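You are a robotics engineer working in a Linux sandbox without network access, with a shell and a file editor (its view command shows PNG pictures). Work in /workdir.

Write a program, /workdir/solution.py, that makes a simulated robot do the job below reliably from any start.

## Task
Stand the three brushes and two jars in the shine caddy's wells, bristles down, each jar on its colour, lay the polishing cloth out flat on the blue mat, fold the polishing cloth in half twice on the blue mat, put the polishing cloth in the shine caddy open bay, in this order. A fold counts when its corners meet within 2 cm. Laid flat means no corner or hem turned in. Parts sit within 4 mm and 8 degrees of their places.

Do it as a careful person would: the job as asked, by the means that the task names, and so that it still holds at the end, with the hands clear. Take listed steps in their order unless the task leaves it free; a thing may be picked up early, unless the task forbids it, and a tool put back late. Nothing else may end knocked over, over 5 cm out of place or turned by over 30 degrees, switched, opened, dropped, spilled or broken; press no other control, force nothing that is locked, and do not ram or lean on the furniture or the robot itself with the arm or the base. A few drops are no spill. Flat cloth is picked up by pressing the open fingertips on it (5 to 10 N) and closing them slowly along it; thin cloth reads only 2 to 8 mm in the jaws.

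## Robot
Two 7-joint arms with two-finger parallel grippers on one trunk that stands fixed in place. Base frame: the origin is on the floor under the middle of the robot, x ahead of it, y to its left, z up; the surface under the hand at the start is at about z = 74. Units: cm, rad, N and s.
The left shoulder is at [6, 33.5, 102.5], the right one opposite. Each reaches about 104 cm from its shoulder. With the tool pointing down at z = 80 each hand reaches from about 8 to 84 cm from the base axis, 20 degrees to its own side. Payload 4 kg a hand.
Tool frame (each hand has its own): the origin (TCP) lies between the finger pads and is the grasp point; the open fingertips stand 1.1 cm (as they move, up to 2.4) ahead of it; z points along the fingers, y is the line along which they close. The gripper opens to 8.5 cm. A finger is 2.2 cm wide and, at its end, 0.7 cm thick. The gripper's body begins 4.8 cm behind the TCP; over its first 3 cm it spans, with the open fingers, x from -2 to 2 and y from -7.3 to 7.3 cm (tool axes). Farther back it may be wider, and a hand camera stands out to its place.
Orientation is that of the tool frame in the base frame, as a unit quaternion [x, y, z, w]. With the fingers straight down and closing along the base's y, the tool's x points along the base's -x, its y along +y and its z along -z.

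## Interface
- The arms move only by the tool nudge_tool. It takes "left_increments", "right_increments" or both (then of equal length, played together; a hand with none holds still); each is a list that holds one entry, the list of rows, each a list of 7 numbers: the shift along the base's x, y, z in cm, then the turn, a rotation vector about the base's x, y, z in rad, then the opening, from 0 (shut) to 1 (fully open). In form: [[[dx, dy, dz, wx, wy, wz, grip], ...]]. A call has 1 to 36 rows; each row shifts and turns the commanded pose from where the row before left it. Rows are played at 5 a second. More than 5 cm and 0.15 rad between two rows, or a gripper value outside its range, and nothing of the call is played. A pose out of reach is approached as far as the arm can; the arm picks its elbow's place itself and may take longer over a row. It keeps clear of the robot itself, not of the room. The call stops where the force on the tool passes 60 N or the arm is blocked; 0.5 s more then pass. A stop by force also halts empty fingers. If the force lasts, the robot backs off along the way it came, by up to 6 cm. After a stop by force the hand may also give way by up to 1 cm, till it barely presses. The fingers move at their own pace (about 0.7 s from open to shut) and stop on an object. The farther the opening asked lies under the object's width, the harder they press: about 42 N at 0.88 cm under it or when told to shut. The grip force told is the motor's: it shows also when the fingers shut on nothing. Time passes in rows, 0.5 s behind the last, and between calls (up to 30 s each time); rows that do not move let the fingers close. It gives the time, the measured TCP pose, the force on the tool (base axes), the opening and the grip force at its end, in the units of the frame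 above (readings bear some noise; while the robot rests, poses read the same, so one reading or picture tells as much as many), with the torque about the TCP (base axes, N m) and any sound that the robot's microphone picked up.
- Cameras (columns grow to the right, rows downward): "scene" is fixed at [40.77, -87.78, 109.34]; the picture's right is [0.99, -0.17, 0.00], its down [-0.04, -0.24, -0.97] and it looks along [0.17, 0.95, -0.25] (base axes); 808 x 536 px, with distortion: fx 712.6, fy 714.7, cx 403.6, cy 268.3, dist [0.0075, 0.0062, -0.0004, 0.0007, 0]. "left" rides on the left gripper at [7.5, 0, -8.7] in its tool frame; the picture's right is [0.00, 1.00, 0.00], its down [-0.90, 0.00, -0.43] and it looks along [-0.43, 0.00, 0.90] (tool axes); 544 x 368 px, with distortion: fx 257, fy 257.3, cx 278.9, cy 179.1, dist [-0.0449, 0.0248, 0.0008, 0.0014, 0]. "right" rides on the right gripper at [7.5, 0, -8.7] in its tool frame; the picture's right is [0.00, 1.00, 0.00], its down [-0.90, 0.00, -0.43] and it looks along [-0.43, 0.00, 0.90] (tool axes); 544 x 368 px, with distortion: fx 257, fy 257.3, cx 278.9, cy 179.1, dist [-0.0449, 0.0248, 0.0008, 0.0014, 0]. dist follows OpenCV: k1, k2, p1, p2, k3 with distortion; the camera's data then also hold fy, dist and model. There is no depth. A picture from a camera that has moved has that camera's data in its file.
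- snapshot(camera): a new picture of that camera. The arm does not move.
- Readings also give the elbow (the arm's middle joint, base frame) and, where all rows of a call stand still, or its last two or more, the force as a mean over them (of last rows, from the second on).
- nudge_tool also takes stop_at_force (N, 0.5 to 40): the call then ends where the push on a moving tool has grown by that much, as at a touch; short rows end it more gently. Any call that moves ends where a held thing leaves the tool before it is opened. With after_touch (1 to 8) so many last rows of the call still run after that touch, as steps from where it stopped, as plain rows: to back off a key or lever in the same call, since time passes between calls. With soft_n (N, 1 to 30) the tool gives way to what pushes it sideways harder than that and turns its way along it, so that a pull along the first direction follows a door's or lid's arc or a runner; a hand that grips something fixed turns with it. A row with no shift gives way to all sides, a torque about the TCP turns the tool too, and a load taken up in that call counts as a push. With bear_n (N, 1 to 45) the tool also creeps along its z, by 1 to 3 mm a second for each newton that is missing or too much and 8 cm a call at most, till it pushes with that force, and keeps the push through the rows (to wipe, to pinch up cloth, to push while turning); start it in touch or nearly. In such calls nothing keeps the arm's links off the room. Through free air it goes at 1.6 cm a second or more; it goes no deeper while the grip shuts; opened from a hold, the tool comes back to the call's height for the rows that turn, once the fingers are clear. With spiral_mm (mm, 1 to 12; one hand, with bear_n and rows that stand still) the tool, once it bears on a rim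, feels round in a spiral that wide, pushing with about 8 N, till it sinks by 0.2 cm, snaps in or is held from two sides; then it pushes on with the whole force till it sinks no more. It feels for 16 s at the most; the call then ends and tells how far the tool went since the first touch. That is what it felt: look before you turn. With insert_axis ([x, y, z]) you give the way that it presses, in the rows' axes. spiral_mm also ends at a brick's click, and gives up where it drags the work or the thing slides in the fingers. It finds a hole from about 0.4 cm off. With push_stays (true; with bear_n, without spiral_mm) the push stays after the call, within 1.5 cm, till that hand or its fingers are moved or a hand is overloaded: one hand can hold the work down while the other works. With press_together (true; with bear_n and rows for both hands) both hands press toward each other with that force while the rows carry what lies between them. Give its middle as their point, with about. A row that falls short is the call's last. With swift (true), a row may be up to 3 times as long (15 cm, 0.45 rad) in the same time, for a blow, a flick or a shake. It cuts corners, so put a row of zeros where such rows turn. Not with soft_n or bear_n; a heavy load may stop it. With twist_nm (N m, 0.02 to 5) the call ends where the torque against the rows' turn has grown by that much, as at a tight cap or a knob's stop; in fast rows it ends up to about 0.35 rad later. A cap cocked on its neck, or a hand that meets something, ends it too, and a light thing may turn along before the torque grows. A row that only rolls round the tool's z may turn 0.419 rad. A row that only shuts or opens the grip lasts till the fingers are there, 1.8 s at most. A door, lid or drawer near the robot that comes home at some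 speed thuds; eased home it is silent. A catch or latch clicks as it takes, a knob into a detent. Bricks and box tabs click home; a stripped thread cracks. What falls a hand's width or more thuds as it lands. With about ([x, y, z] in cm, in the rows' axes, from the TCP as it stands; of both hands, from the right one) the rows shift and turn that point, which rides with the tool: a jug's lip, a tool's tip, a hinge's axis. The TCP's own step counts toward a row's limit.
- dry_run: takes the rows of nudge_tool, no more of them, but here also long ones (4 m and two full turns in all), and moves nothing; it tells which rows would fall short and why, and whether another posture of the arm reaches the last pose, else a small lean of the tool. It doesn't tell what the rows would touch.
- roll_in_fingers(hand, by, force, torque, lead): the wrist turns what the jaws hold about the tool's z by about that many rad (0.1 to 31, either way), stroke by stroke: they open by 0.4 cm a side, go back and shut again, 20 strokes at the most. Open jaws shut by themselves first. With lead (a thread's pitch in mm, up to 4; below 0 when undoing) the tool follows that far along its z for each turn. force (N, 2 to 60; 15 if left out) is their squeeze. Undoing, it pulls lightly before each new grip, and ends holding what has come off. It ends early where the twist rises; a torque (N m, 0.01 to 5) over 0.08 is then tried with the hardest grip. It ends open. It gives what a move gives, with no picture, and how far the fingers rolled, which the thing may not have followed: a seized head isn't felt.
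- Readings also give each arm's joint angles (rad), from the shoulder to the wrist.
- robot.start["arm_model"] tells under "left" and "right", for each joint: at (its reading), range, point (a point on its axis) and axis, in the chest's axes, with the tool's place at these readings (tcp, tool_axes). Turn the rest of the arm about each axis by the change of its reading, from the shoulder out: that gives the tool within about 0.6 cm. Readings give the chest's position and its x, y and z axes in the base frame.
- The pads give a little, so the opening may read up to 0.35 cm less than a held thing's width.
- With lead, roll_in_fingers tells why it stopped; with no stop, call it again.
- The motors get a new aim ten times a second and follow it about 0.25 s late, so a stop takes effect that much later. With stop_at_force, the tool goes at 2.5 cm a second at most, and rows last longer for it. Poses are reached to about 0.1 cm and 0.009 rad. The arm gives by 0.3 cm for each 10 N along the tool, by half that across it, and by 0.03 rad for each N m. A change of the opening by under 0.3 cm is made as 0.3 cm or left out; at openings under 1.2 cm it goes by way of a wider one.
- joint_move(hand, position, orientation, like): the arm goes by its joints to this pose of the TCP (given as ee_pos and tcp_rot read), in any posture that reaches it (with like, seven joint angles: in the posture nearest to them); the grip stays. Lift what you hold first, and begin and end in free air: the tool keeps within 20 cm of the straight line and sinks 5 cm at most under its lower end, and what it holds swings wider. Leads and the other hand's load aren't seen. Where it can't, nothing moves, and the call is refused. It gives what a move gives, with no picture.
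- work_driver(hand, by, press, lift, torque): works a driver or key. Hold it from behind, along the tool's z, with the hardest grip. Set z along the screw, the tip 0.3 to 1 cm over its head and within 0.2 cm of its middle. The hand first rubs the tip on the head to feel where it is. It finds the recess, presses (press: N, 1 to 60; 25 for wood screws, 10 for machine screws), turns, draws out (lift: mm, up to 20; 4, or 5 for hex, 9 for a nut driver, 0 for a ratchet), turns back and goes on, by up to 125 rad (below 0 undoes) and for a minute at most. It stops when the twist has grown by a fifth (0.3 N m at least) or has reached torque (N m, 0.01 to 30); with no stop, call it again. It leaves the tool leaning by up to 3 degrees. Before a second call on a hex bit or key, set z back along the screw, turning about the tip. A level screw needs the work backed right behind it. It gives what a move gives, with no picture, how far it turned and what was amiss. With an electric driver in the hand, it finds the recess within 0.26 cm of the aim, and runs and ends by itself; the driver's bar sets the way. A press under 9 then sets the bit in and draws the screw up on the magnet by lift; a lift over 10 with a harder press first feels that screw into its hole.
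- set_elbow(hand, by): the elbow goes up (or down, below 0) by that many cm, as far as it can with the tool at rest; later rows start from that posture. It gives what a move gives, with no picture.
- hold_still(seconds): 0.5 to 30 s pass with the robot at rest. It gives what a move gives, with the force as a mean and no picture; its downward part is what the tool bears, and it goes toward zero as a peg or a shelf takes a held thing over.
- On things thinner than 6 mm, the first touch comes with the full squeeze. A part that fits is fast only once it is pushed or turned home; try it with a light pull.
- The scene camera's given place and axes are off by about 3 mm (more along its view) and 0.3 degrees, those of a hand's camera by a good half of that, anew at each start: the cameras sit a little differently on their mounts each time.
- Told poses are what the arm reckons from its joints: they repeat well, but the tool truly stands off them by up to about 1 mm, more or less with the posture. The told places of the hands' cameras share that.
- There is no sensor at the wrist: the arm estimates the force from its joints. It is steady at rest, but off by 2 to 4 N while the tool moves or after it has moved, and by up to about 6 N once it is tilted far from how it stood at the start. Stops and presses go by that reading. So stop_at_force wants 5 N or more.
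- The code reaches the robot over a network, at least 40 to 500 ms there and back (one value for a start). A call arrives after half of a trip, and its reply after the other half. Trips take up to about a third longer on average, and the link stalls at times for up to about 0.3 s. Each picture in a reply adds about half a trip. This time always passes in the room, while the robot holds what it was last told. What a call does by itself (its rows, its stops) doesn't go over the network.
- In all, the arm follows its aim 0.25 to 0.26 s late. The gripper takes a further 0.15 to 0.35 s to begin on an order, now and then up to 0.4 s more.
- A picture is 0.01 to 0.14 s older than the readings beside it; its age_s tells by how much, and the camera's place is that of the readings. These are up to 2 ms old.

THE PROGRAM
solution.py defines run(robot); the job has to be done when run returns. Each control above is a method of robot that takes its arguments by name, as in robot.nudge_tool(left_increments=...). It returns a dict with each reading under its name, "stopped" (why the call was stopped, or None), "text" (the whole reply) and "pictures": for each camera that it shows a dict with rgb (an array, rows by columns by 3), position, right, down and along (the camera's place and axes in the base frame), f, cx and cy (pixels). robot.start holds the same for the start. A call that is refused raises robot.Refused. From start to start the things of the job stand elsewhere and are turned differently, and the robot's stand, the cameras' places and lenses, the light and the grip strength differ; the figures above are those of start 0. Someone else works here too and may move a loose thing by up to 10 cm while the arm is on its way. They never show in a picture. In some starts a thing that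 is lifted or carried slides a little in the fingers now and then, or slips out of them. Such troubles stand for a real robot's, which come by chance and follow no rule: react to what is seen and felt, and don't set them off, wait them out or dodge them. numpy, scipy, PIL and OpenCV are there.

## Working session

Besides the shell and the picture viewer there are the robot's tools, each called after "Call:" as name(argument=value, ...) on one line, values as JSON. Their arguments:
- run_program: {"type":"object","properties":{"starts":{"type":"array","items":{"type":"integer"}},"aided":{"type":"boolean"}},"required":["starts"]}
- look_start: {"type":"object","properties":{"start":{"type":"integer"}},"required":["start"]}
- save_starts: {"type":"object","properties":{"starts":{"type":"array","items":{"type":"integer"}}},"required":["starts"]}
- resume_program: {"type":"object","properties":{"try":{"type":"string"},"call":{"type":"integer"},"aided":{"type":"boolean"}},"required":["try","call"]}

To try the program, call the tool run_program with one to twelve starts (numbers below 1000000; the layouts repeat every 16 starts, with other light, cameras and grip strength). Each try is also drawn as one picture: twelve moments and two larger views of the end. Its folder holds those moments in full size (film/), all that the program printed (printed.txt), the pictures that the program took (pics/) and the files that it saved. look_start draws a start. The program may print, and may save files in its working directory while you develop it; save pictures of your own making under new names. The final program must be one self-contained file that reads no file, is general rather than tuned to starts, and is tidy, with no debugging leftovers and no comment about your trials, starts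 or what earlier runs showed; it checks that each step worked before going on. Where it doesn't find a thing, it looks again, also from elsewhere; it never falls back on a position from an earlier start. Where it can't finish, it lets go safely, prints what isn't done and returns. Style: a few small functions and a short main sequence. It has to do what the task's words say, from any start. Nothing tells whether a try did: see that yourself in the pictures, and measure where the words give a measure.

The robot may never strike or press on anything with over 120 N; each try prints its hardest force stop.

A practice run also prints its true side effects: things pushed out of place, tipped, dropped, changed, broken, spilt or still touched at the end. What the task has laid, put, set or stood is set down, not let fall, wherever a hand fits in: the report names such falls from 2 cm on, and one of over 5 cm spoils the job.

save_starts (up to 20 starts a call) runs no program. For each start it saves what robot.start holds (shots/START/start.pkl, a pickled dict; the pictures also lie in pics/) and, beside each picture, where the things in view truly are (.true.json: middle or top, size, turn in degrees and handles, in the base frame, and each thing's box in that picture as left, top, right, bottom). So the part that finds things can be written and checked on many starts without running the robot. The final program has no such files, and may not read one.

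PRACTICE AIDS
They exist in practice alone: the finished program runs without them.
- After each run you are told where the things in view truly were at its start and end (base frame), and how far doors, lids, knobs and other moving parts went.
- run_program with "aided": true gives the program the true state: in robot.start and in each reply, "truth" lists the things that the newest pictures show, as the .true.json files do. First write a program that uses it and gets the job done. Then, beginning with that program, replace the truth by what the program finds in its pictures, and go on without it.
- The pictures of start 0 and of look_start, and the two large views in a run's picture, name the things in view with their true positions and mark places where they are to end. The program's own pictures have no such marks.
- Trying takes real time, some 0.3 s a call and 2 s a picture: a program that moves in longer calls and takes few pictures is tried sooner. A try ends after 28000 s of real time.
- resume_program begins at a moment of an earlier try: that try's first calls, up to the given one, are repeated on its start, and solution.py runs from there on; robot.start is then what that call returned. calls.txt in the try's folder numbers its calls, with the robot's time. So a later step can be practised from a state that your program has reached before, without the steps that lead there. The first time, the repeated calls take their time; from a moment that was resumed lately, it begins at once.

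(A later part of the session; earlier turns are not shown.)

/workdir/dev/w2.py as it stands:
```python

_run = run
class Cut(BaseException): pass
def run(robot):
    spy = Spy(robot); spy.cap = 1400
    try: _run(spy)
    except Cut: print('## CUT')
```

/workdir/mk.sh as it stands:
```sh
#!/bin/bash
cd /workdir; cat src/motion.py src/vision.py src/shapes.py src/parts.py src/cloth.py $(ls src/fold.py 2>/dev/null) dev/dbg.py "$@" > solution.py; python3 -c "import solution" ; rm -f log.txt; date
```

```bash
cd /workdir; cat src/fold.py; cat dev/dbg.py
```

```text
# ---------------------------------------------------------------- folding the cloth and putting it away

OVERHANG = 1.95
DROOP_RADIUS = 2.3
GRIP_TILT = 76
LAID_LENGTH = CLOTH_LONG - 0.5


class End:
    """An end of the cloth that is taken by its faces: at both corners, or by the right hand alone at the left one."""

    def __init__(self, width, hands):
        self.width, self.hands = width, hands
        self.aside = {"left": width / 2 - 2.4, "right": (1.6 - width / 2) * (1 if hands == HANDS else -1)}
        self.lean = {"left": 48, "right": np.clip(40 - 1.4 * width, 5, 18) if hands == HANDS else 20}

    def pose(self, middle, height, tilt, yaw=0, gap=None, apart=0):
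        """The hands with their pads in a plane tilted away from the robot; the middle may differ between the hands."""
        along, poses = at(np.sin(np.radians(tilt)) * heading(yaw), -np.cos(np.radians(tilt))), {}
        for hand, spot in zip(HANDS, np.broadcast_to(middle, (2, 2))):
            tips = at(spot + (self.aside[hand] + SIDE[hand] * apart) * heading(yaw + 90), MAT + height)
            turn = aim(yaw - 90 * SIDE[hand], self.lean[hand], tilt * SIDE[hand])
            poses[hand] = (*tips_at(tips - 1.1 * np.sin(np.radians(self.lean[hand])) * along, turn), gap)
        return {hand: poses[hand] for hand in self.hands}

    def reachable(self, middle, height, tilt, yaw=0):
        """The same, tilted farther if the arms need it."""
        poses = [self.pose(middle, height, tilt + more, yaw) for more in range(40)]
        return next((pose for pose in poses if all(reaches(hand, *pose[hand][:2]) for hand in pose)), poses[-1])

    def is_held(self, arms, layers):
        return all(holds_cloth(arms, hand, 0.05 + 0.055 * layers) for hand in self.hands)

    def leave(self, arms, middle, height, tilt, yaw=0):
        """Opens the fingers a little and draws them back off the cloth."""
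        arms.move({hand: (None, None, 1.5) for hand in self.hands}, rest=1)
        back = middle - 3.5 * np.sin(np.radians(tilt + 10)) * heading(yaw)
        reach(arms, self.pose(back, height + 3 * np.cos(np.radians(tilt)), tilt, yaw), step=1)
        reach(arms, self.pose(back + 3 * heading(yaw), 18, 15, yaw, apart=4))


def beyond_edge(mat, ahead, y):
    """The spots of the left and the right hand at this or these distances beyond the table's edge."""
    return np.column_stack([mat.edge + np.broadcast_to(ahead, 2), [y, y]])


def jutting(picture, mat, y):
    """How much cloth juts over the table's edge around this y, measured along its droop."""
    bends = np.arange(0, 5, 0.05) / DROOP_RADIUS
    curve = [mat.edge, y, MAT - DROOP_RADIUS] + DROOP_RADIUS * np.column_stack([-np.sin(bends), 0 * bends, np.cos(bends)])
    return 0.05 * np.median(green(sample(picture, [curve + [0, aside, 0] for aside in np.arange(-0.8, 0.9, 0.1)])).sum(1))


def look_from_edge(arms, mat, y):
    """The cloth as seen from straight above the table's edge."""
    return look_at_cloth(arms, mat, np.array([mat.edge + 10, y]))


def sides_at_edge(cloth, mat):
    """The y of the cloth's left and right side where it crosses the table's edge."""
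    sides = cloth.outline[cloth.outline[:, 0] < max(mat.edge + 1, cloth.outline[:, 0].min() + 3), 1]
    return np.array([sides.max(), sides.min()])


def overhangs(cloth, mat, length=0):
    """How far the cloth's near end juts over the table's edge on the left and the right; its length tells of a droop."""
    rim, frame = cloth.outline, cloth.frame()
    seen = [rim[np.abs(rim[:, 1] - y) < 0.5, 0].min(initial=frame[0, 0]) for y in frame[1:3, 1] + [-2, 2]]
    return mat.edge - np.minimum(seen, frame[[0, 3], 0] - length)


def slide_to_edge(arms, mat, cloth):
    """Slides the flat cloth till its near hem juts evenly over the table's edge; the cloth as it then lies."""
    for _ in range(5):
        frame, juts = cloth.frame(), overhangs(cloth, mat, LAID_LENGTH)
        near, far = frame[1:3].mean(0), frame[[0, 3]].mean(0)
        shift, askew = juts.mean() - OVERHANG + 0.2, bearing([22, juts[0] - juts[1]])
        print("## overhang", juts, (mat.edge - frame[1:3, 0]).round(2))
        if juts.min() > 1.45 and juts.max() < 2.4:
            return cloth
        if shift < -0.1:
            slide(arms, near + 4.5 * unit(far - near), np.array([shift - 0.3, 24 * np.radians(askew)]), -askew)
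        else:
            slide(arms, far + 3.8 * unit(near - far), np.array([shift + 0.2 if abs(askew) < 2 else 4, 0]))
        cloth = look_from_edge(arms, mat, near[1])
    raise Failed("the cloth could not be slid to the table's edge")


def scoop(arms, mat, end, y, layers):
    """Lifts the end that juts over the table's edge with the lower fingers and shuts the upper ones on it."""
    wide, push = 4.4 + 0.6 * layers, 0.2 * layers

    def pose(ahead, lower, gap, tilt=GRIP_TILT):
        """The lower fingertips this far beyond the table's edge and this high above it."""
        lead = 2.4 - tip_ahead(gap) + gap / 2 * np.cos(np.radians(GRIP_TILT))
        return end.pose(beyond_edge(mat, ahead + lead, y), lower + 0.47 * gap, tilt, 0, gap)

    park_arms(arms, mat)
    reach(arms, pose(7, 13, wide, 40), pose(4, 5, wide), pose(-3.6, 1, wide, 80), step=3)
    reach(arms, pose(-3.7, -3, wide), pose(-0.3, -3, wide), rest=1, step=1.2)
    reach(arms, *[pose(*stop) for stop in np.linspace((-0.3, -3, wide), (-0.5, 0.9, 2.6), 8)], pose(push - 0.5, 0.9, 2.6), rest=1, step=0.5)
    arms.move({hand: (arms.place[hand] - 0.3 * UP, None, 0) for hand in end.hands}, rest=2)


def take_end(arms, mat, cloth, layers, hands=HANDS):
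    """Grips all layers of the end that juts over the table's edge; that end and the y of its middle."""
    for _ in range(3):
        sides = sides_at_edge(cloth, mat)
        end, y = End(sides[0] - sides[1], hands), sides.mean()
        scoop(arms, mat, end, y, layers)
        print("## w", arms.width("left"), arms.width("right"), "juts", overhangs(cloth, mat), "sides", sides)
        meet(arms, "gripped")
        if end.is_held(arms, layers):
            return end, y
        end.leave(arms, beyond_edge(mat, 0.2 * layers, y), 2.2, GRIP_TILT)
        cloth = look_from_edge(arms, mat, y)
    raise Failed("the fingers did not get all layers")


def fold_across(arms, mat, cloth):
    """Draws the cloth up over the table's edge till only its far hem juts out, and lays the near hem back on that."""
    end, depths = take_end(arms, mat, cloth, 1)[0], overhangs(cloth, mat, LAID_LENGTH) - 0.2
    y, far = np.clip(9, mat.middle[1] - 2, mat.left - 13.5), CLOTH_LONG - depths - 3.9

    def follow(*stops, **options):
        reach(arms, *[end.reachable(beyond_edge(mat, ahead, y), height, tilt) for ahead, height, tilt in stops], **options)

    for tolerance in np.arange(0.5, 0.8, 0.04):
        follow((2.5, 7, 60), (4, 20, 30), (-2.7, 34, 10), step=2, rest=3)
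        follow((-2.7, 26, 10), (5, 23, 5), (12, 19, 5), (20, 11, 5), step=1.5)
        follow((far, 7, 5), step=0.8, rest=1)
        follow((21, 12, 8), (13.6, 12.9, 8), (7.7, 9.6, 25), step=1.5, rest=1)
        sides = sides_at_edge(Cloth(arms.look("left"), mat), mat)
        follow((3.5, 5.5, 50), (1.5, 4, 70), step=1.2, rest=1)
        juts = np.array([jutting(arms.look(hand), mat, y + SIDE[hand] * (end.width / 2 - 4)) for hand in HANDS])
        print("## juts", juts, "sides", sides)
        meet(arms, "half")
        if np.abs(juts - OVERHANG - 0.05).max() < tolerance and abs(np.ptp(sides) - end.width) < 2:
            goal = beyond_edge(mat, depths - juts - [0.2, 0.55], sides.mean())
            reach(arms, end.pose(goal, 1.8, 70), step=0.8, rest=1)
            meet(arms, "down")
            end.leave(arms, goal, 1.8, 70)
            return look_from_edge(arms, mat, y)
        far += np.clip(0.5 * (juts.mean() - OVERHANG) + 0.7 * (juts - juts.mean()), -1.5, 1.5)
    raise Failed("the cloth's far hem did not come to lie at the table's edge")


def pinch_rim(arms, grips, inward, gap, slope=0):
    """Each hand sets its open fingertips across the cloth's rim, pins it with the inner one and draws the outer one up."""
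    reach(arms, {hand: (tcp_over(spot, turn, gap) + 7 * UP, turn, gap) for hand, (spot, turn) in grips.items()})
    for hand, (spot, turn) in grips.items():
        touch(arms, hand, spot, turn, gap, 3.5)
    arms.move(*[{hand: (arms.place[hand] + (gap - left) / 2 * at(inward, -slope) - 0.15 * UP, None, left) for hand in grips}
                for left in [*np.linspace(gap, 1.2, 5), 0]], rest=1)
    print("## w", [arms.width(hand) for hand in grips])
    reach(arms, {hand: (arms.place[hand] + 1.5 * UP,) for hand in grips})


def fold_sideways(arms, mat, cloth):
    """Takes the doubled cloth by the ends of its left side and lays that on the right side."""
    frame, juts = cloth.frame(), overhangs(cloth, mat)
    take_end(arms, mat, cloth, 2, ("right",))
    pinch_rim(arms, {"left": (frame[0] - [1.7, 0.9], aim(0, 25))}, heading(-90), 3.2)
    meet(arms, "pinched")
    starts = np.array([fingertips(arms, hand)[:2] for hand in HANDS])
    goals = starts + [0.7 * (juts[0] - juts[1]), 4 - CLOTH_SHORT]

    def pose(share, height, roll):
        turns = (aim(0, 25, np.clip(roll - 90, 0, 20)),
                 Rotation.from_euler("xyz", [roll, 14, 20 - 35 * share], degrees=True) * aim(90, 0, -90))
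        return {hand: tips_at(at(spot, MAT + height), turn) for hand, spot, turn in zip(HANDS, starts + share * (goals - starts), turns)}

    reach(arms, pose(0.13, 5, 45), pose(0.5, 8.5, 90), step=1.2, rest=1)
    meet(arms, "top")
    rim = Cloth(arms.look("left"), mat).outline
    far, near = (rim[np.abs(rim[:, 0] - x) < 1, 1].min(initial=y + 2) for x, y in zip((starts[0, 0] - 2, mat.near + 1.5), frame[[3, 2], 1]))
    print("## lower", near, far)
    goals[:, 1] = far + 1.8, near + 1.2
    reach(arms, pose(0.82, 6, 130), pose(1, 2.2, 160), step=1.2, rest=1)
    meet(arms, "down2")
    arms.move({"left": (None, None, 2.6), "right": (None, None, 1.5)}, rest=1)
    reach(arms, {hand: (arms.place[hand] - 3.5 * arms.turn[hand].apply(UP),) for hand in HANDS}, step=1)
    reach(arms, {"left": (arms.place["left"] + [0, 14, 14], aim(0, 20)), "right": (at([mat.edge, near - 6], MAT + 16), aim(0, 50))})
    return look_from_edge(arms, mat, near + 6)


def lay_packet(arms, end, spot, floor, yaw, height):
    """Lowers the hanging folded cloth and draws it towards the robot till the end held is over the spot."""
    stops = (13, 20, 15), (13, 14, 15), (10.8, 12, 20), (4.5, 5.8, 26), (0, height, 28)
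    poses = [end.reachable(spot + ahead * heading(yaw), floor - MAT + height, tilt, yaw) for ahead, height, tilt in stops]
    reach(arms, poses[0], ease=True, step=3, rest=3)
    meet(arms, "hang")
    reach(arms, *poses[1:], step=1.2, rest=1)
    meet(arms, "laid")


def rest_on_mat(arms, mat, cloth):
    """Moves the folded cloth from the table's edge wholly on to the mat, lets it rest there and takes it up again."""
    end, y = take_end(arms, mat, cloth, 4)
    reach(arms, *[end.pose(beyond_edge(mat, ahead, y), height, tilt) for ahead, height, tilt in ((3.5, 5.5, 70), (9, 12, 42), (13, 21, 15))], step=2)
    spot = np.array([mat.near + 4.3, mat.middle[1] + 2])
    lay_packet(arms, end, spot, MAT, 0, 1.4)
    arms.move({hand: (None, None, 1.6) for hand in HANDS}, rest=12)
    meet(arms, "rest")
    arms.move({hand: (None, None, 0) for hand in HANDS}, rest=2)
    print("## w", arms.width("left"), arms.width("right"))
    if not end.is_held(arms, 4):
        end.leave(arms, spot, 1.4, 28)
        raise Failed("the fingers did not get all layers")
    reach(arms, end.pose(spot + [4, 0], 9, 24), end.pose(spot + [10, 0], 22, 15), step=2)
    return end


def lay_in_bay(arms, end, caddy):
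    """Carries the hanging folded cloth over the caddy and lays it in the open bay."""
    reach(arms, end.reachable(spot_on(caddy, BAY_MIDDLE + 8, 0), 25, 15, caddy[3]), ease=True, step=3, rest=1)
    picture = arms.look("right")
    fits = [CADDY.fit([picture], caddy, 0.6), *CADDY.find([picture], [TABLE], caddy, half=(30, 30))]
    print("## caddy again", [(pose - caddy, agreement) for pose, agreement in fits])
    caddy = max([(caddy, 0.25), *fits], key=lambda fit: fit[1])[0]
    spot, floor = spot_on(caddy, BAY_MIDDLE - 4.8, 0), caddy[2] + CADDY_FLOOR
    lay_packet(arms, end, spot, floor, caddy[3], 2.2)
    end.leave(arms, spot, floor - MAT + 2.2, 28, caddy[3])


def has_size(cloth, long, short):
    """Whether the outline is a clean oblong of about this size, as it is where the folded layers cover each other."""
    frame = cloth.frame()
    excess = sides_of(frame) - [long, short, long, short]
    return -1.8 < excess.min() and excess.max() < 1.35 and cloth.distance(frame).max() < 1.8


def lies_in_bay(arms, mat, caddy):
    reach(arms, {"left": park("left", mat)})
    caddy, picture = view_caddy(arms, caddy)
    cloth = Cloth(picture, mat, caddy[2] + CADDY_FLOOR + 0.6)
    inside = (cloth.outline - spot_on(caddy, BAY_MIDDLE, 0)) @ axes_of(caddy).T
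    print("## in bay", inside.min(0), inside.max(0))
    meet(arms, "bay")
    show_box(cloth, "bay")
    return np.all(np.abs(inside) < [BAY_LONG / 2 + 0.5, BAY_WIDE / 2 + 0.5]) and has_size(cloth, CLOTH_LONG / 2, CLOTH_SHORT / 2)


def fetch_from_bay(arms, mat, caddy):
    """Brings a cloth that has come undone in the bay back to the mat."""
    if pinch(arms, "right", spot_on(caddy, BAY_MIDDLE, 0), aim(caddy[3], 10), 5, height=5):
        reach(arms, {"right": (at(arms.place["right"], MAT + 34), aim(0, 35))})
    set_down(arms, mat)


def fold_twice(arms, mat, cloth):
    """Folds the flat cloth in half and in half again; the cloth as it then lies."""
    cloth = slide_to_edge(arms, mat, cloth)
    for fold, width in ((fold_across, CLOTH_SHORT), (fold_sideways, CLOTH_SHORT / 2)):
        cloth = fold(arms, mat, cloth)
        print("## STEP", fold.__name__)
        meet(arms, "folded")
        show_box(cloth, "folded")
        if not has_size(cloth, CLOTH_LONG / 2, width):
            raise Failed("the cloth's corners do not meet")
    return cloth


def stow_cloth(arms, mat, caddy):
    """Lays the cloth flat, folds it and puts it in the bay; begins again with the laying where a step goes wrong."""
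    for _ in range(3):
        cloth = spread(arms, mat)
        try:
            cloth = fold_twice(arms, mat, cloth)
            caddy = view_caddy(arms, caddy)[0]
            lay_in_bay(arms, rest_on_mat(arms, mat, cloth), caddy)
            if lies_in_bay(arms, mat, caddy):
                return
            fetch_from_bay(arms, mat, caddy)
        except Failed as trouble:
            print(f"Trying again: {trouble}.")
            set_down(arms, mat)
    raise Failed("the cloth could not be folded and put in the bay")


# ---------------------------------------------------------------- the job

def get_ready(arms):
    """Finds the mat and checks the hand cameras against the jaws and the table's edge; the mat."""
    arms.turn_cameras_up()
    arms.move({"right": ([50, -38, 102], aim(30, 30))})
    mat = find_mat(arms)
    centre_cameras(arms, mat)
    feel_edge(arms, mat)
    print("## mat", mat.middle, mat.left, mat.near, mat.edge, arms.camera_shift)
    reach(arms, {"left": park("left", mat)})
    return mat


def run(robot):
    arms, mat = Arms(robot), None
    left_to_do = ["stand the brushes and jars in their wells", "lay the cloth flat, fold it twice and put it in the bay"]
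    try:
        mat = get_ready(arms)
        caddy = stand_parts(arms)
        print("## STEP parts done")
        left_to_do.pop(0)
        reach(arms, {"right": park("right", mat)})
        mat.middle[1] = find_mat(arms).middle[1]
        stow_cloth(arms, mat, caddy)
        print("## STEP done")
    except (Failed, robot.Refused) as trouble:
        print(f"Stopped: {trouble}. Not done: {'; '.join(left_to_do)}.")
        if mat:
            set_down(arms, mat)

# ---- debugging
import time, pickle
_log = open('log.txt', 'w')
def print(*a):
    _log.write(' '.join(map(str, a)) + '\n'); _log.flush()
np.set_printoptions(precision=2, suppress=True, legacy='1.25')
class Spy:
    def __init__(s, robot):
        s.r = robot; s.n = 0; s.Refused = robot.Refused; s.start = robot.start; s.truth = robot.start.get('truth', []); s.t0 = time.time()
        if 'left_ee_pos' not in s.start: s.start = robot.hold_still(seconds=0.5)
    def __getattr__(s, name):
        def call(**kw):
            L = getattr(s.r, name)(**kw); s.n += 1
            s.truth = L.get('truth', [])
            if name == 'snapshot':
                print(f"[{s.n}] snap {kw['camera']}")
            elif 'time_s' in L:
                hs = [h for h in ('left', 'right') if h + '_increments' in kw]
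                print(f"[{s.n}] t={L['time_s']}/{time.time()-s.t0:.0f}{' STOP' if L['stopped'] else ''}", *[f"{h[0]} p={L[h+'_ee_pos']} a={angles(Rotation.from_quat(L[h+'_tcp_rot'])).round().astype(int).tolist()} f={L[h+'_ft_force']} gap={L[h+'_finger_gap']} e={np.round(L[h+'_elbow']).astype(int).tolist()} q={np.round(L[h+'_joint angles'],1).tolist()}" for h in hs])
                extra = [l[:120] for l in L['text'].split('\n') if not l.startswith(('time_s', 'left_', 'right_', 'chest', 'left joints', 'right joints')) and 'as much as was asked' not in l and 'stops so far' not in l]
                if extra: print('   !!', extra)
                if L['time_s'] > s.__dict__.get('cap', 1e9): raise Cut()
            return L
        return call
def truth(arms, name):
    return [t for t in arms.robot.truth if t['name'] == name]
def mark(arms, text, snap=True):
    if text != "look": return print("##", text)
    if snap and 'truth' in arms.robot.r.start: arms.look('scene')
    t = truth(arms, 'polishing cloth')
    if not t: return print('##', text)
    c = np.array(t[0]['own_corners'])
    tips = {h: arms.tcp(h) + 1.6 * arms.turn[h].apply(UP) for h in HANDS if arms.gap[h] == 0}
    near = {h[0]: (int(np.argmin(np.linalg.norm(c - p, axis=1))), round(float(np.min(np.linalg.norm(c - p, axis=1))), 1)) for h, p in tips.items()}
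    print('##', text, near, c.tolist(), 'open', t[0]['lies_open'], 'top', t[0]['top_z'], 'edges', np.linalg.norm(c - np.roll(c, -1, 0), axis=1).round(1))
def resume(robot):
    arms = Arms(Spy(robot))
    for h in HANDS: arms.gap[h] = 0 if arms.width(h) < 1 else min(OPEN, arms.width(h))
    return arms
def meet(arms, text, snap=True):
    if 'truth' not in arms.robot.r.start: return
    if snap: arms.look('scene')
    t = truth(arms, 'polishing cloth')
    if not t: return print('## meet', text, 'unseen')
    c = np.array(t[0]['own_corners'])
    print('## meet', text, *[f'{i}{j}={np.linalg.norm(c[i] - c[j]):.1f}' for i in range(4) for j in range(i) if np.linalg.norm(c[i] - c[j]) < 8], c.tolist(), 'open', t[0]['lies_open'])
def true_pose(arms, pose, caddy=0):
    names = ('shine caddy',) if caddy else ('black cream jar', 'brown cream jar', 'dauber brush', 'shine brush')
    ts = [t for t in arms.robot.truth if t['name'] in names]
    if not ts: return ''
    t = min(ts, key=lambda t: np.linalg.norm(pose[:2] - t['centre'][:2]))
    return f"err {pose[:3] - [*t['centre'][:2], t['foot_top_z'][0]]} yaw {wrap(pose[3] - t['yaw'], 90):.1f} tilt {t['tilt']}"
def see(arms, mat, name):
    cloth = look_at_cloth(arms, mat); mark(arms, 'look'); print('## STEP', name); meet(arms, name, False); show_box(cloth, name)
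    return cloth
SETUPS = {36: ([70.74, 13.2], 31.0, 53.0, 48.74, [0.28, 0.56], [-0.04, 0]), 43: ([70.95, 3], 20.8, 52.6, 48.75, [0, -0.05], [0.09, 0]),
          38: ([70.66, 3], 20.4, 52.8, 48.86, [0.03, 0.14], [-0.12, 0]), 42: ([70.66, 3.1], 20.8, 52.6, 48.76, [0.07, 0.14], [0.01, 0]),
          34: ([70.88, 3.3], 20.8, 52.8, 48.78, [0.04, 0.12], [0.12, 0])}
def setup(robot, n):
    arms = resume(robot); s = SETUPS[n]
    arms.camera_shift = {'left': np.array(s[4], float), 'right': np.array(s[5], float)}
    mat = Mat(*s[:4]); print('## mat', mat.middle, mat.left, mat.near, mat.edge)
    return arms, mat
def show_box(cloth, what):
    frame = cloth.frame()
    print("## box", what, frame.mean(0).round(1), sides_of(frame).round(1), cloth.distance(frame).round(1), np.round(sorted(cv2.minAreaRect(cloth.outline.astype(np.float32))[1]), 1), round(area(cloth.outline)), frame.round(1).tolist())
```

```bash
cd /workdir; cat src/parts.py src/vision.py; cat final.py
```

```text
# ---------------------------------------------------------------- standing the parts in the caddy

Part = namedtuple("Part", "name shape tipped height discs radius width grip sure sure_tipped sure_seated")
JAR_PART = Part("jar", JAR, TIPPED_JARS, 4.2, [0], 2.4, 4.8, 4.6, 0.7, 0.45, 0.7)
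BRUSH_PART = Part("shine brush", BRUSH, [], 4.0, [-3.4, 0, 3.4], 2.0, 3.6, 4.6, 0.55, 1, 0.63)
DAUBER_PART = Part("dauber brush", DAUBER, TIPPED_DAUBERS, 7.8, [0], 1.5, 1.75, 6.5, 0.58, 0.58, 0.44)
GRIP_LEAN = 35
HOVER = TABLE + 12.5


def look_down(arms, spot, z, yaw=0, lean=25, gap=OPEN):
    """A picture by the right hand from straight above the spot."""
    turn = aim(yaw, lean)
    arms.move({"right": (at(arms.place["right"], max(arms.place["right"][2], HOVER)),)},
              {"right": (at(spot[:2] - turn.apply(CAMERA)[:2], z), turn, gap)}, rest=1)
    return arms.look("right")


def view_caddy(arms, near=None):
    """The caddy's pose and a picture from above it."""
    for spot in [near] * (near is not None) + list(np.array([(69.0, -22), (66, -36), (66, -6)])):
        picture = look_down(arms, spot, TABLE + 24)
        caddy, agreement = CADDY.find([picture], [TABLE], spot, half=(30, 30))[0]
        if np.linalg.norm(caddy[:2] - spot[:2]) > 4 and agreement > 0.3:
            picture = look_down(arms, caddy, TABLE + 24)
            caddy, agreement = CADDY.fit([picture], caddy, 0.8)
        print("## caddy", caddy, round(agreement, 2))
        if agreement > 0.35:
            return caddy, picture
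    raise Failed("the caddy was not found")


def views_around(arms, caddy, picture):
    """The picture in hand, then pictures from other places around the caddy."""
    yield picture
    for shift in ((6, 10), (6, -10), (-12, 8), (-12, -8)):
        yield look_down(arms, caddy[:2] + shift, TABLE + 24)


def redness(picture, spot, z):
    colours = sample(picture, [[at(spot[:2] + 1.3 * heading(a), z) for a in range(0, 360, 10)]])[0] + 4.0
    return np.percentile(colours[:, 0] / colours[:, 2], 70)


def place_of(caddy, well):
    """The pose of a part that stands in the well."""
    return np.array([*spot_on(caddy, *well), caddy[2] + CADDY_FLOOR, caddy[3]])


def upright_parts(picture, caddy, part, seated):
    """Poses of the parts of one kind that stand upright outside the wells given as seated."""
    found = part.shape.find([picture], caddy[2] + np.array([0.5, CADDY_HEIGHT]), caddy, 4)
    print("##  ", part.name, [(pose.round(1).tolist(), round(agreement, 2)) for pose, agreement in found[:3]])
    return [pose for pose, agreement in found
            if agreement > part.sure and apart(pose, [place_of(caddy, well) for well in seated], 2.0)]


def is_seated(picture, caddy, part, well):
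    pose, agreement = part.shape.fit([picture], place_of(caddy, well), 0.3, level=True)
    print("## seated?", part.name, pose - place_of(caddy, well), round(agreement, 2))
    return agreement > part.sure_seated and np.linalg.norm(pose[:2] - spot_on(caddy, *well)) < 0.45


def grip_part(arms, part, place, turn, gap, slack=0.8):
    """Comes down on the place with open fingers and shuts them."""
    arms.move({"right": (at(place, max(HOVER, place[2] + 3)), turn, gap)})
    if not arms.move({"right": (place,)}, step=0.6, stop_at_force=6):
        print("## short", arms.tcp("right") - place)
        if np.linalg.norm(arms.tcp("right") - place) > slack:
            raise Failed(f"the fingers met something on their way to the {part.name}")
        arms.move({"right": (arms.place["right"] + 0.15 * UP,)})
    arms.move({"right": (None, None, 0)}, rest=1)
    print("## width", arms.width("right"))
    if not part.width - 0.7 < arms.width("right") < 2 * part.radius + 0.4:
        raise Failed(f"the {part.name} was missed")


def take_part(arms, part, pose, yaw):
    """Looks at an upright part from close by and grips it."""
    gap = part.width + 1.8
    pose, agreement = part.shape.fit([look_down(arms, pose, HOVER, yaw, GRIP_LEAN, gap + 1)], pose, 0.8)
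    print("## close", pose, round(agreement, 2), true_pose(arms, pose))
    if agreement < 0.7 * part.sure:
        raise Failed(f"the {part.name} has been moved")
    grip_part(arms, part, pose[:3] + part.grip * UP, aim(pose[3] if part is BRUSH_PART else yaw, GRIP_LEAN), gap)


def bring(arms, part, *legs, **options):
    """A move after which the right hand must still hold the part."""
    arms.move(*({"right": leg} for leg in legs), **options)
    if arms.width("right") < 0.3 * part.width or "left the tool" in arms.reading["text"]:
        raise Failed(f"the {part.name} slipped out of the fingers")


def carry_level(part, pose, caddy, well, others):
    """The lowest level for the part's foot at which it clears the caddy and the other parts on its way."""
    corner = spot_on(caddy, 1, well[1])
    way = np.vstack([np.linspace(pose[:2], corner, 20), np.linspace(corner, spot_on(caddy, *well), 10)])
    way = np.vstack([way + u * heading(caddy[3]) for u in part.discs])
    tops = [place[2] + other.height + 0.8 for other, place in others for u in other.discs
            if np.linalg.norm(way - spot_on(place, u, 0), axis=1).min() < part.radius + other.radius + 0.7]
    return max([caddy[2] + CADDY_HEIGHT + 1.4, pose[2] + 1.5] + tops)


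def sight_well(arms, part, caddy, well, z):
    """Holds the part short of its well; the poses of the caddy and of the part as one picture shows them."""
    for _ in range(3):
        bring(arms, part, (at(spot_on(caddy, 1, well[1]), z), aim(caddy[3], GRIP_LEAN)), ease=True, rest=1, step=3)
        picture = arms.look("right")
        seen, agreement = CADDY.fit([picture], caddy, 0.6)
        if agreement > 0.3:
            break
        caddy = CADDY.find([picture], [TABLE], caddy, half=(30, 30))[0][0]
    else:
        raise Failed("the wells are not in sight")
    held = np.array([*arms.tcp("right") - part.grip * UP, caddy[3]])
    if part is not DAUBER_PART:
        held = part.shape.fit([picture], held, 0.6)[0]
    print("## held", held, round(arms.tcp("right")[2] - held[2] - part.grip, 2), true_pose(arms, held), "caddy", round(agreement, 2), true_pose(arms, seen, 1))
    return seen, held


def seat_part(arms, part, caddy, well, level):
    """Lines the held part up with its well and lowers it in; False if it sags in the fingers or does not go in."""
    z = level + part.grip
    bring(arms, part, (at(arms.place["right"], z),), ease=True, step=1.5)
    caddy, held = sight_well(arms, part, caddy, well, z)
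    if z - held[2] > part.grip + 1.5:
        return False
    goal = place_of(caddy, well)[:3] + arms.place["right"] - held[:3]
    turn = aim(angles(arms.turn["right"])[0] + (caddy[3] - held[3]) * (part is BRUSH_PART), GRIP_LEAN)
    bring(arms, part, (at(goal, z), turn), (goal + 3.2 * UP,), ease=True, step=3)
    bring(arms, part, (goal - 0.5 * UP,), step=0.25, stop_at_force=6)
    print("## lowered", arms.tcp("right") - goal, arms.reading["right_ft_force"])
    if arms.tcp("right")[2] > goal[2] + 1.3:
        bring(arms, part, (), rest=1, bear_n=8, spiral_mm=4, insert_axis=[0, 0, -1])
        print("## spiral", arms.tcp("right") - goal, arms.reading["right_ft_force"])
    return arms.tcp("right")[2] < goal[2] + 1.3


def footprints(others):
    return [spot_on(pose, u, 0) for part, pose in others for u in part.discs]


def set_in_bay(arms, part, caddy, others, *turns):
    """Goes through the turns on its way to the freest spot of the bay, and lowers the held part there."""
    def room(spot):
        return min([8] + [np.linalg.norm(own - other) for own in footprints([(part, [*spot, 0, caddy[3]])]) for other in footprints(others)])

    spot = max((spot_on(caddy, u, v) for u in (-7, -3.5, -10, 0) for v in (0, -3.5, 3.5) if u + part.discs[-1] < 1), key=room)
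    bring(arms, part, (at(arms.place["right"], HOVER + 1),), ease=True, step=2)
    bring(arms, part, *[tips_at(at(spot, HOVER), turn) for turn in turns], ease=True, step=3)
    bring(arms, part, (at(arms.place["right"], caddy[2] + CADDY_FLOOR + 0.5),), step=0.4, stop_at_force=5)
    print("## set", arms.tcp("right"), angles(arms.turn["right"]))


def release_part(arms):
    if arms.gap["right"] == 0:
        arms.move({"right": (None, None, min(arms.width("right") + 1.3, OPEN))}, rest=1)
    arms.move({"right": (at(arms.place["right"], max(arms.place["right"][2], HOVER)),)}, step=2)


def tipped_spots(picture, caddy, part, others):
    """Where the picture shows something like a part that has tipped over."""
    feet = caddy[2] + np.array([CADDY_FLOOR, CADDY_HEIGHT])
    found = distinct([fit for shape, _, _ in part.tipped[::2] for fit in shape.find([picture], feet, caddy, 5, level=True)])
    return [pose for pose, agreement in found if agreement > 0.25 and apart(pose, footprints(others), 2.6)][:5]


def locate_tipped(arms, caddy, part, near):
    """(score, pose, tilt, height of the middle) of the tipped part that best explains two pictures from above a spot."""
    def score(pose, agreement):
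        inside = np.all(np.abs((pose[:2] - caddy[:2]) @ axes_of(caddy).T) < [18, 9])
        rise = pose[2] - caddy[2] - CADDY_FLOOR * inside
        return agreement - 0.3 * max(0, -0.3 - rise, rise - 4.5) - 0.15 * (not inside) - apart(pose, [near], 3)

    pictures = [look_down(arms, near[:2] + [0, aside], HOVER + 3) for aside in (-5, 5)]
    return max(((score(pose, agreement), pose, tilt, height) for shape, tilt, height in part.tipped
                for pose, agreement in shape.find(pictures, caddy[2] + np.array([0.8, 2.4]), near, 2, (7, 7))), key=lambda fit: fit[0])


def clear_of_walls(spot, caddy, yaw, gap):
    """The nearest spot at which open fingers fit between the walls of the bay."""
    own = (spot - spot_on(caddy, BAY_MIDDLE, 0)) @ axes_of(caddy).T
    half = np.array([BAY_LONG, BAY_WIDE]) / 2
    room = half - np.array([1.3, gap / 2 + 0.9]) @ np.abs(axes_of([0, 0, 0, yaw - caddy[3]]))
    return spot + (np.clip(own, -room, room) - own) @ axes_of(caddy) * np.all(np.abs(own) < half)


def stand_up(arms, part, caddy, others, pose, tilt, height):
    """Grips a tipped part across its axis, turns it upright as far as the arm allows and sets it in the bay."""
    jar = part is JAR_PART
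    if not apart(pose, [spot_on(caddy, *well) for well in JAR_WELLS], 1.5) and pose[2] < caddy[2] + CADDY_HEIGHT - 1:
        tilt, height = min(tilt, 25), max(height, 3.6)
    yaw = wrap(pose[3], 180) if jar and tilt >= 90 else np.clip(wrap(pose[3] - 20) + 20, -135, 175)
    by, most, gap = min(tilt, 68 if jar else 92), 58 if jar else 78, part.width + 1.7
    lean = max(20 - by / 2, -15)
    along = np.random.uniform(-0.3, 0.3) + (0 if jar else 1.8)
    tips = at(pose, pose[2] + height) + along * at(np.sin(np.radians(tilt)) * heading(pose[3]), np.cos(np.radians(tilt)))
    if tips[2] < caddy[2] + CADDY_HEIGHT + 1:
        tips[:2] = clear_of_walls(tips[:2], caddy, yaw, gap)
    for forward in range(0, 45, 3):
        turn = Rotation.from_euler("y", -forward, degrees=True) * aim(yaw, lean)
        place = tips_at(tips + 1.4 * turn.apply(UP), turn)[0]
        if reaches("right", at(place, HOVER), turn):
            break
    lean += forward * np.cos(np.radians(yaw))
    print("## stand up", part.name, pose, tilt, "yaw", yaw, "lean", lean, forward, true_pose(arms, pose))
    grip_part(arms, part, place, turn, gap, 1.6)
    set_in_bay(arms, part, caddy, others, aim(0, max(lean, -5)), aim(0, min(lean + by, most)))


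def next_step(arms, caddy, picture, jobs, seated):
    """Seats the first part that stands ready, else stands one up that has tipped over."""
    todo = [(part, well) for part, well in jobs if well not in seated]
    kinds = {part.name: part for part, _ in todo}.values()
    for picture in views_around(arms, caddy, picture):
        loose = [(part, pose) for part in kinds for pose in upright_parts(picture, caddy, part, seated)]
        others = loose + [(part, place_of(caddy, well)) for part, well in jobs if well in seated]
        for part, well in todo:
            poses = [pose for kind, pose in loose if kind is part and (part is not JAR_PART or
                     (redness(picture, pose, pose[2] + part.height) > 1.3) == (well == jobs[-2][1]))]
            if poses:
                cocked = [pose for pose in poses if not apart(pose, [place_of(caddy, well)], 1.5)]
                pose = min(cocked or poses, key=lambda pose: pose[1])
                others = [other for other in others if other[1] is not pose]
                level = max(carry_level(part, pose, caddy, well, others), (caddy[2] + 7) * (len(loose) < len(todo)))
                take_part(arms, part, pose, caddy[3])
                if not cocked and seat_part(arms, part, caddy, well, level):
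                    return seated.append(well)
                return set_in_bay(arms, part, caddy, others, arms.turn["right"])
        fits = [(*locate_tipped(arms, caddy, part, spot), part) for part in kinds for spot in tipped_spots(picture, caddy, part, others)]
        print("## fits", [(round(fit[0], 2), fit[1].round(1).tolist(), fit[2]) for fit in fits])
        fits = sorted((fit for fit in fits if fit[0] > fit[-1].sure_tipped and apart(fit[1], footprints(others), 2.6)), key=lambda fit: -fit[0])
        if fits:
            others += [(fit[-1], fit[1]) for fit in fits if apart(fit[1], [fits[0][1]], 3)]
            return stand_up(arms, fits[0][-1], caddy, others, *fits[0][1:4])
    raise Failed(f"the {todo[0][0].name} was not found")


def stand_parts(arms):
    """Stands the brushes and jars in their wells, in an order that leaves room for the fingers."""
    caddy, _ = view_caddy(arms)
    caddy, picture = view_caddy(arms, caddy)
    black, brown = sorted(JAR_WELLS, key=lambda well: redness(picture, place_of(caddy, well), caddy[2] + CADDY_FLOOR))
    jobs = [(DAUBER_PART, DAUBER_WELLS[0]), (BRUSH_PART, BRUSH_SLOT), (DAUBER_PART, DAUBER_WELLS[1]),
            (JAR_PART, brown), (JAR_PART, black)]
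    seated = []
    for _ in range(20):
        try:
            next_step(arms, caddy, picture, jobs, seated)
        except Failed as trouble:
            print(f"Trying again: {trouble}.")
        release_part(arms)
        caddy, picture = view_caddy(arms, caddy)
        seated[-1:] = [well for part, well in jobs if well in seated[-1:] and is_seated(picture, caddy, part, well)]
        if len(seated) == len(jobs):
            picture = look_down(arms, spot_on(caddy, 9, 0), TABLE + 20)
            caddy = CADDY.fit([picture], caddy, 0.6)[0]
            seated = [well for part, well in jobs if is_seated(picture, caddy, part, well)]
            if len(seated) == len(jobs):
                return caddy
    raise Failed("not all parts stand in their wells")

# ---------------------------------------------------------------- pictures

def project(picture, points):
    """Pixel coordinates of points given in the base frame."""
    ray = np.asarray(points, float) - picture["position"]
    depth = np.maximum(ray @ picture["along"], 1e-3)
    x = np.clip(ray @ picture["right"] / depth, -2, 2)
    y = np.clip(ray @ picture["down"] / depth, -2, 2)
    k1, k2, p1, p2, k3 = picture["dist"]
    r2 = x * x + y * y
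    gain = 1 + r2 * (k1 + r2 * (k2 + r2 * k3))
    u = x * gain + 2 * p1 * x * y + p2 * (r2 + 2 * x * x)
    v = y * gain + 2 * p2 * x * y + p1 * (r2 + 2 * y * y)
    return np.stack([picture["f"] * u + picture["cx"], picture["fy"] * v + picture["cy"]], -1)


def sample(picture, points):
    """Colours that the picture shows at a 2-D array of points; black outside it."""
    pixels = project(picture, points).astype(np.float32)
    return cv2.remap(picture["rgb"], pixels[..., 0], pixels[..., 1], cv2.INTER_LINEAR)


class Plan:
    """A picture redrawn as a map of the level plane at height z."""

    def __init__(self, picture, z, low, high, cell=0.1):
        self.low, self.cell = np.array(low, float), cell
        x, y = np.meshgrid(np.arange(low[0], high[0], cell), np.arange(low[1], high[1], cell))
        self.xy = np.dstack([x, y])
        self.rgb = sample(picture, np.dstack([x, y, np.full_like(x, z)]))

    def lookup(self, layer, spots):
        """The values of a layer of this map at spots given in cm."""
        cells = np.clip(np.round((spots - self.low) / self.cell).astype(int), 0, np.array(layer.shape[1::-1]) - 1)
        return layer[cells[..., 1], cells[..., 0]]

    def outlines(self, mask, least_area):
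        """Outlines of the mask's patches in cm, the largest first."""
        mask = cv2.morphologyEx(mask.astype(np.uint8), cv2.MORPH_OPEN, np.ones((3, 3), np.uint8))
        found = cv2.findContours(mask, cv2.RETR_EXTERNAL, cv2.CHAIN_APPROX_NONE)[0]
        found = [c[:, 0] * self.cell + self.low for c in found]
        return sorted((c for c in found if area(c) > least_area), key=area, reverse=True)


def area(outline):
    return cv2.contourArea(outline.astype(np.float32))


def disc(radius):
    return cv2.getStructuringElement(cv2.MORPH_ELLIPSE, (2 * radius + 1, 2 * radius + 1))


def channels(rgb):
    return cv2.split(cv2.GaussianBlur(rgb, (0, 0), 1.0).astype(np.float32) + 4)


def green(rgb):
    r, g, b = channels(rgb)
    return (g > 1.17 * r) & (g > 1.04 * b) & (g > 25)


def blue(rgb):
    r, g, b = channels(rgb)
    return (b > 1.45 * r) & (b > 1.2 * g) & (b > 40)

"""Builds the self-contained program without any debugging: python3 final.py"""
import re, ast
s=''.join(open('/workdir/src/'+n+'.py').read() for n in 'motion vision shapes parts cloth fold'.split())
out=[]
for l in s.split('\n'):
    t=l.strip()
    if re.match(r'(if slack == 1: )?print\(f?"(##|   )',t) or re.match(r'(mark|meet|show_box)\(',t): continue
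    out.append(l)
s='\n'.join(out)
tree=ast.parse(s)
for h in ast.walk(tree):
    if isinstance(h,ast.ExceptHandler) and h.name and not any(isinstance(n,ast.Name) and n.id==h.name for n in ast.walk(h)):
        out[h.lineno-1]=out[h.lineno-1].replace(' as '+h.name,'')
s='\n'.join(out)
ast.parse(s)
open('/workdir/solution.py','w').write(s)
print(len(out),'lines')
```

```bash
cd /workdir; ./mk.sh dev/w2.py; python3 -m pyflakes solution.py 2>/dev/null | head
```

```text
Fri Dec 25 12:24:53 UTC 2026
```

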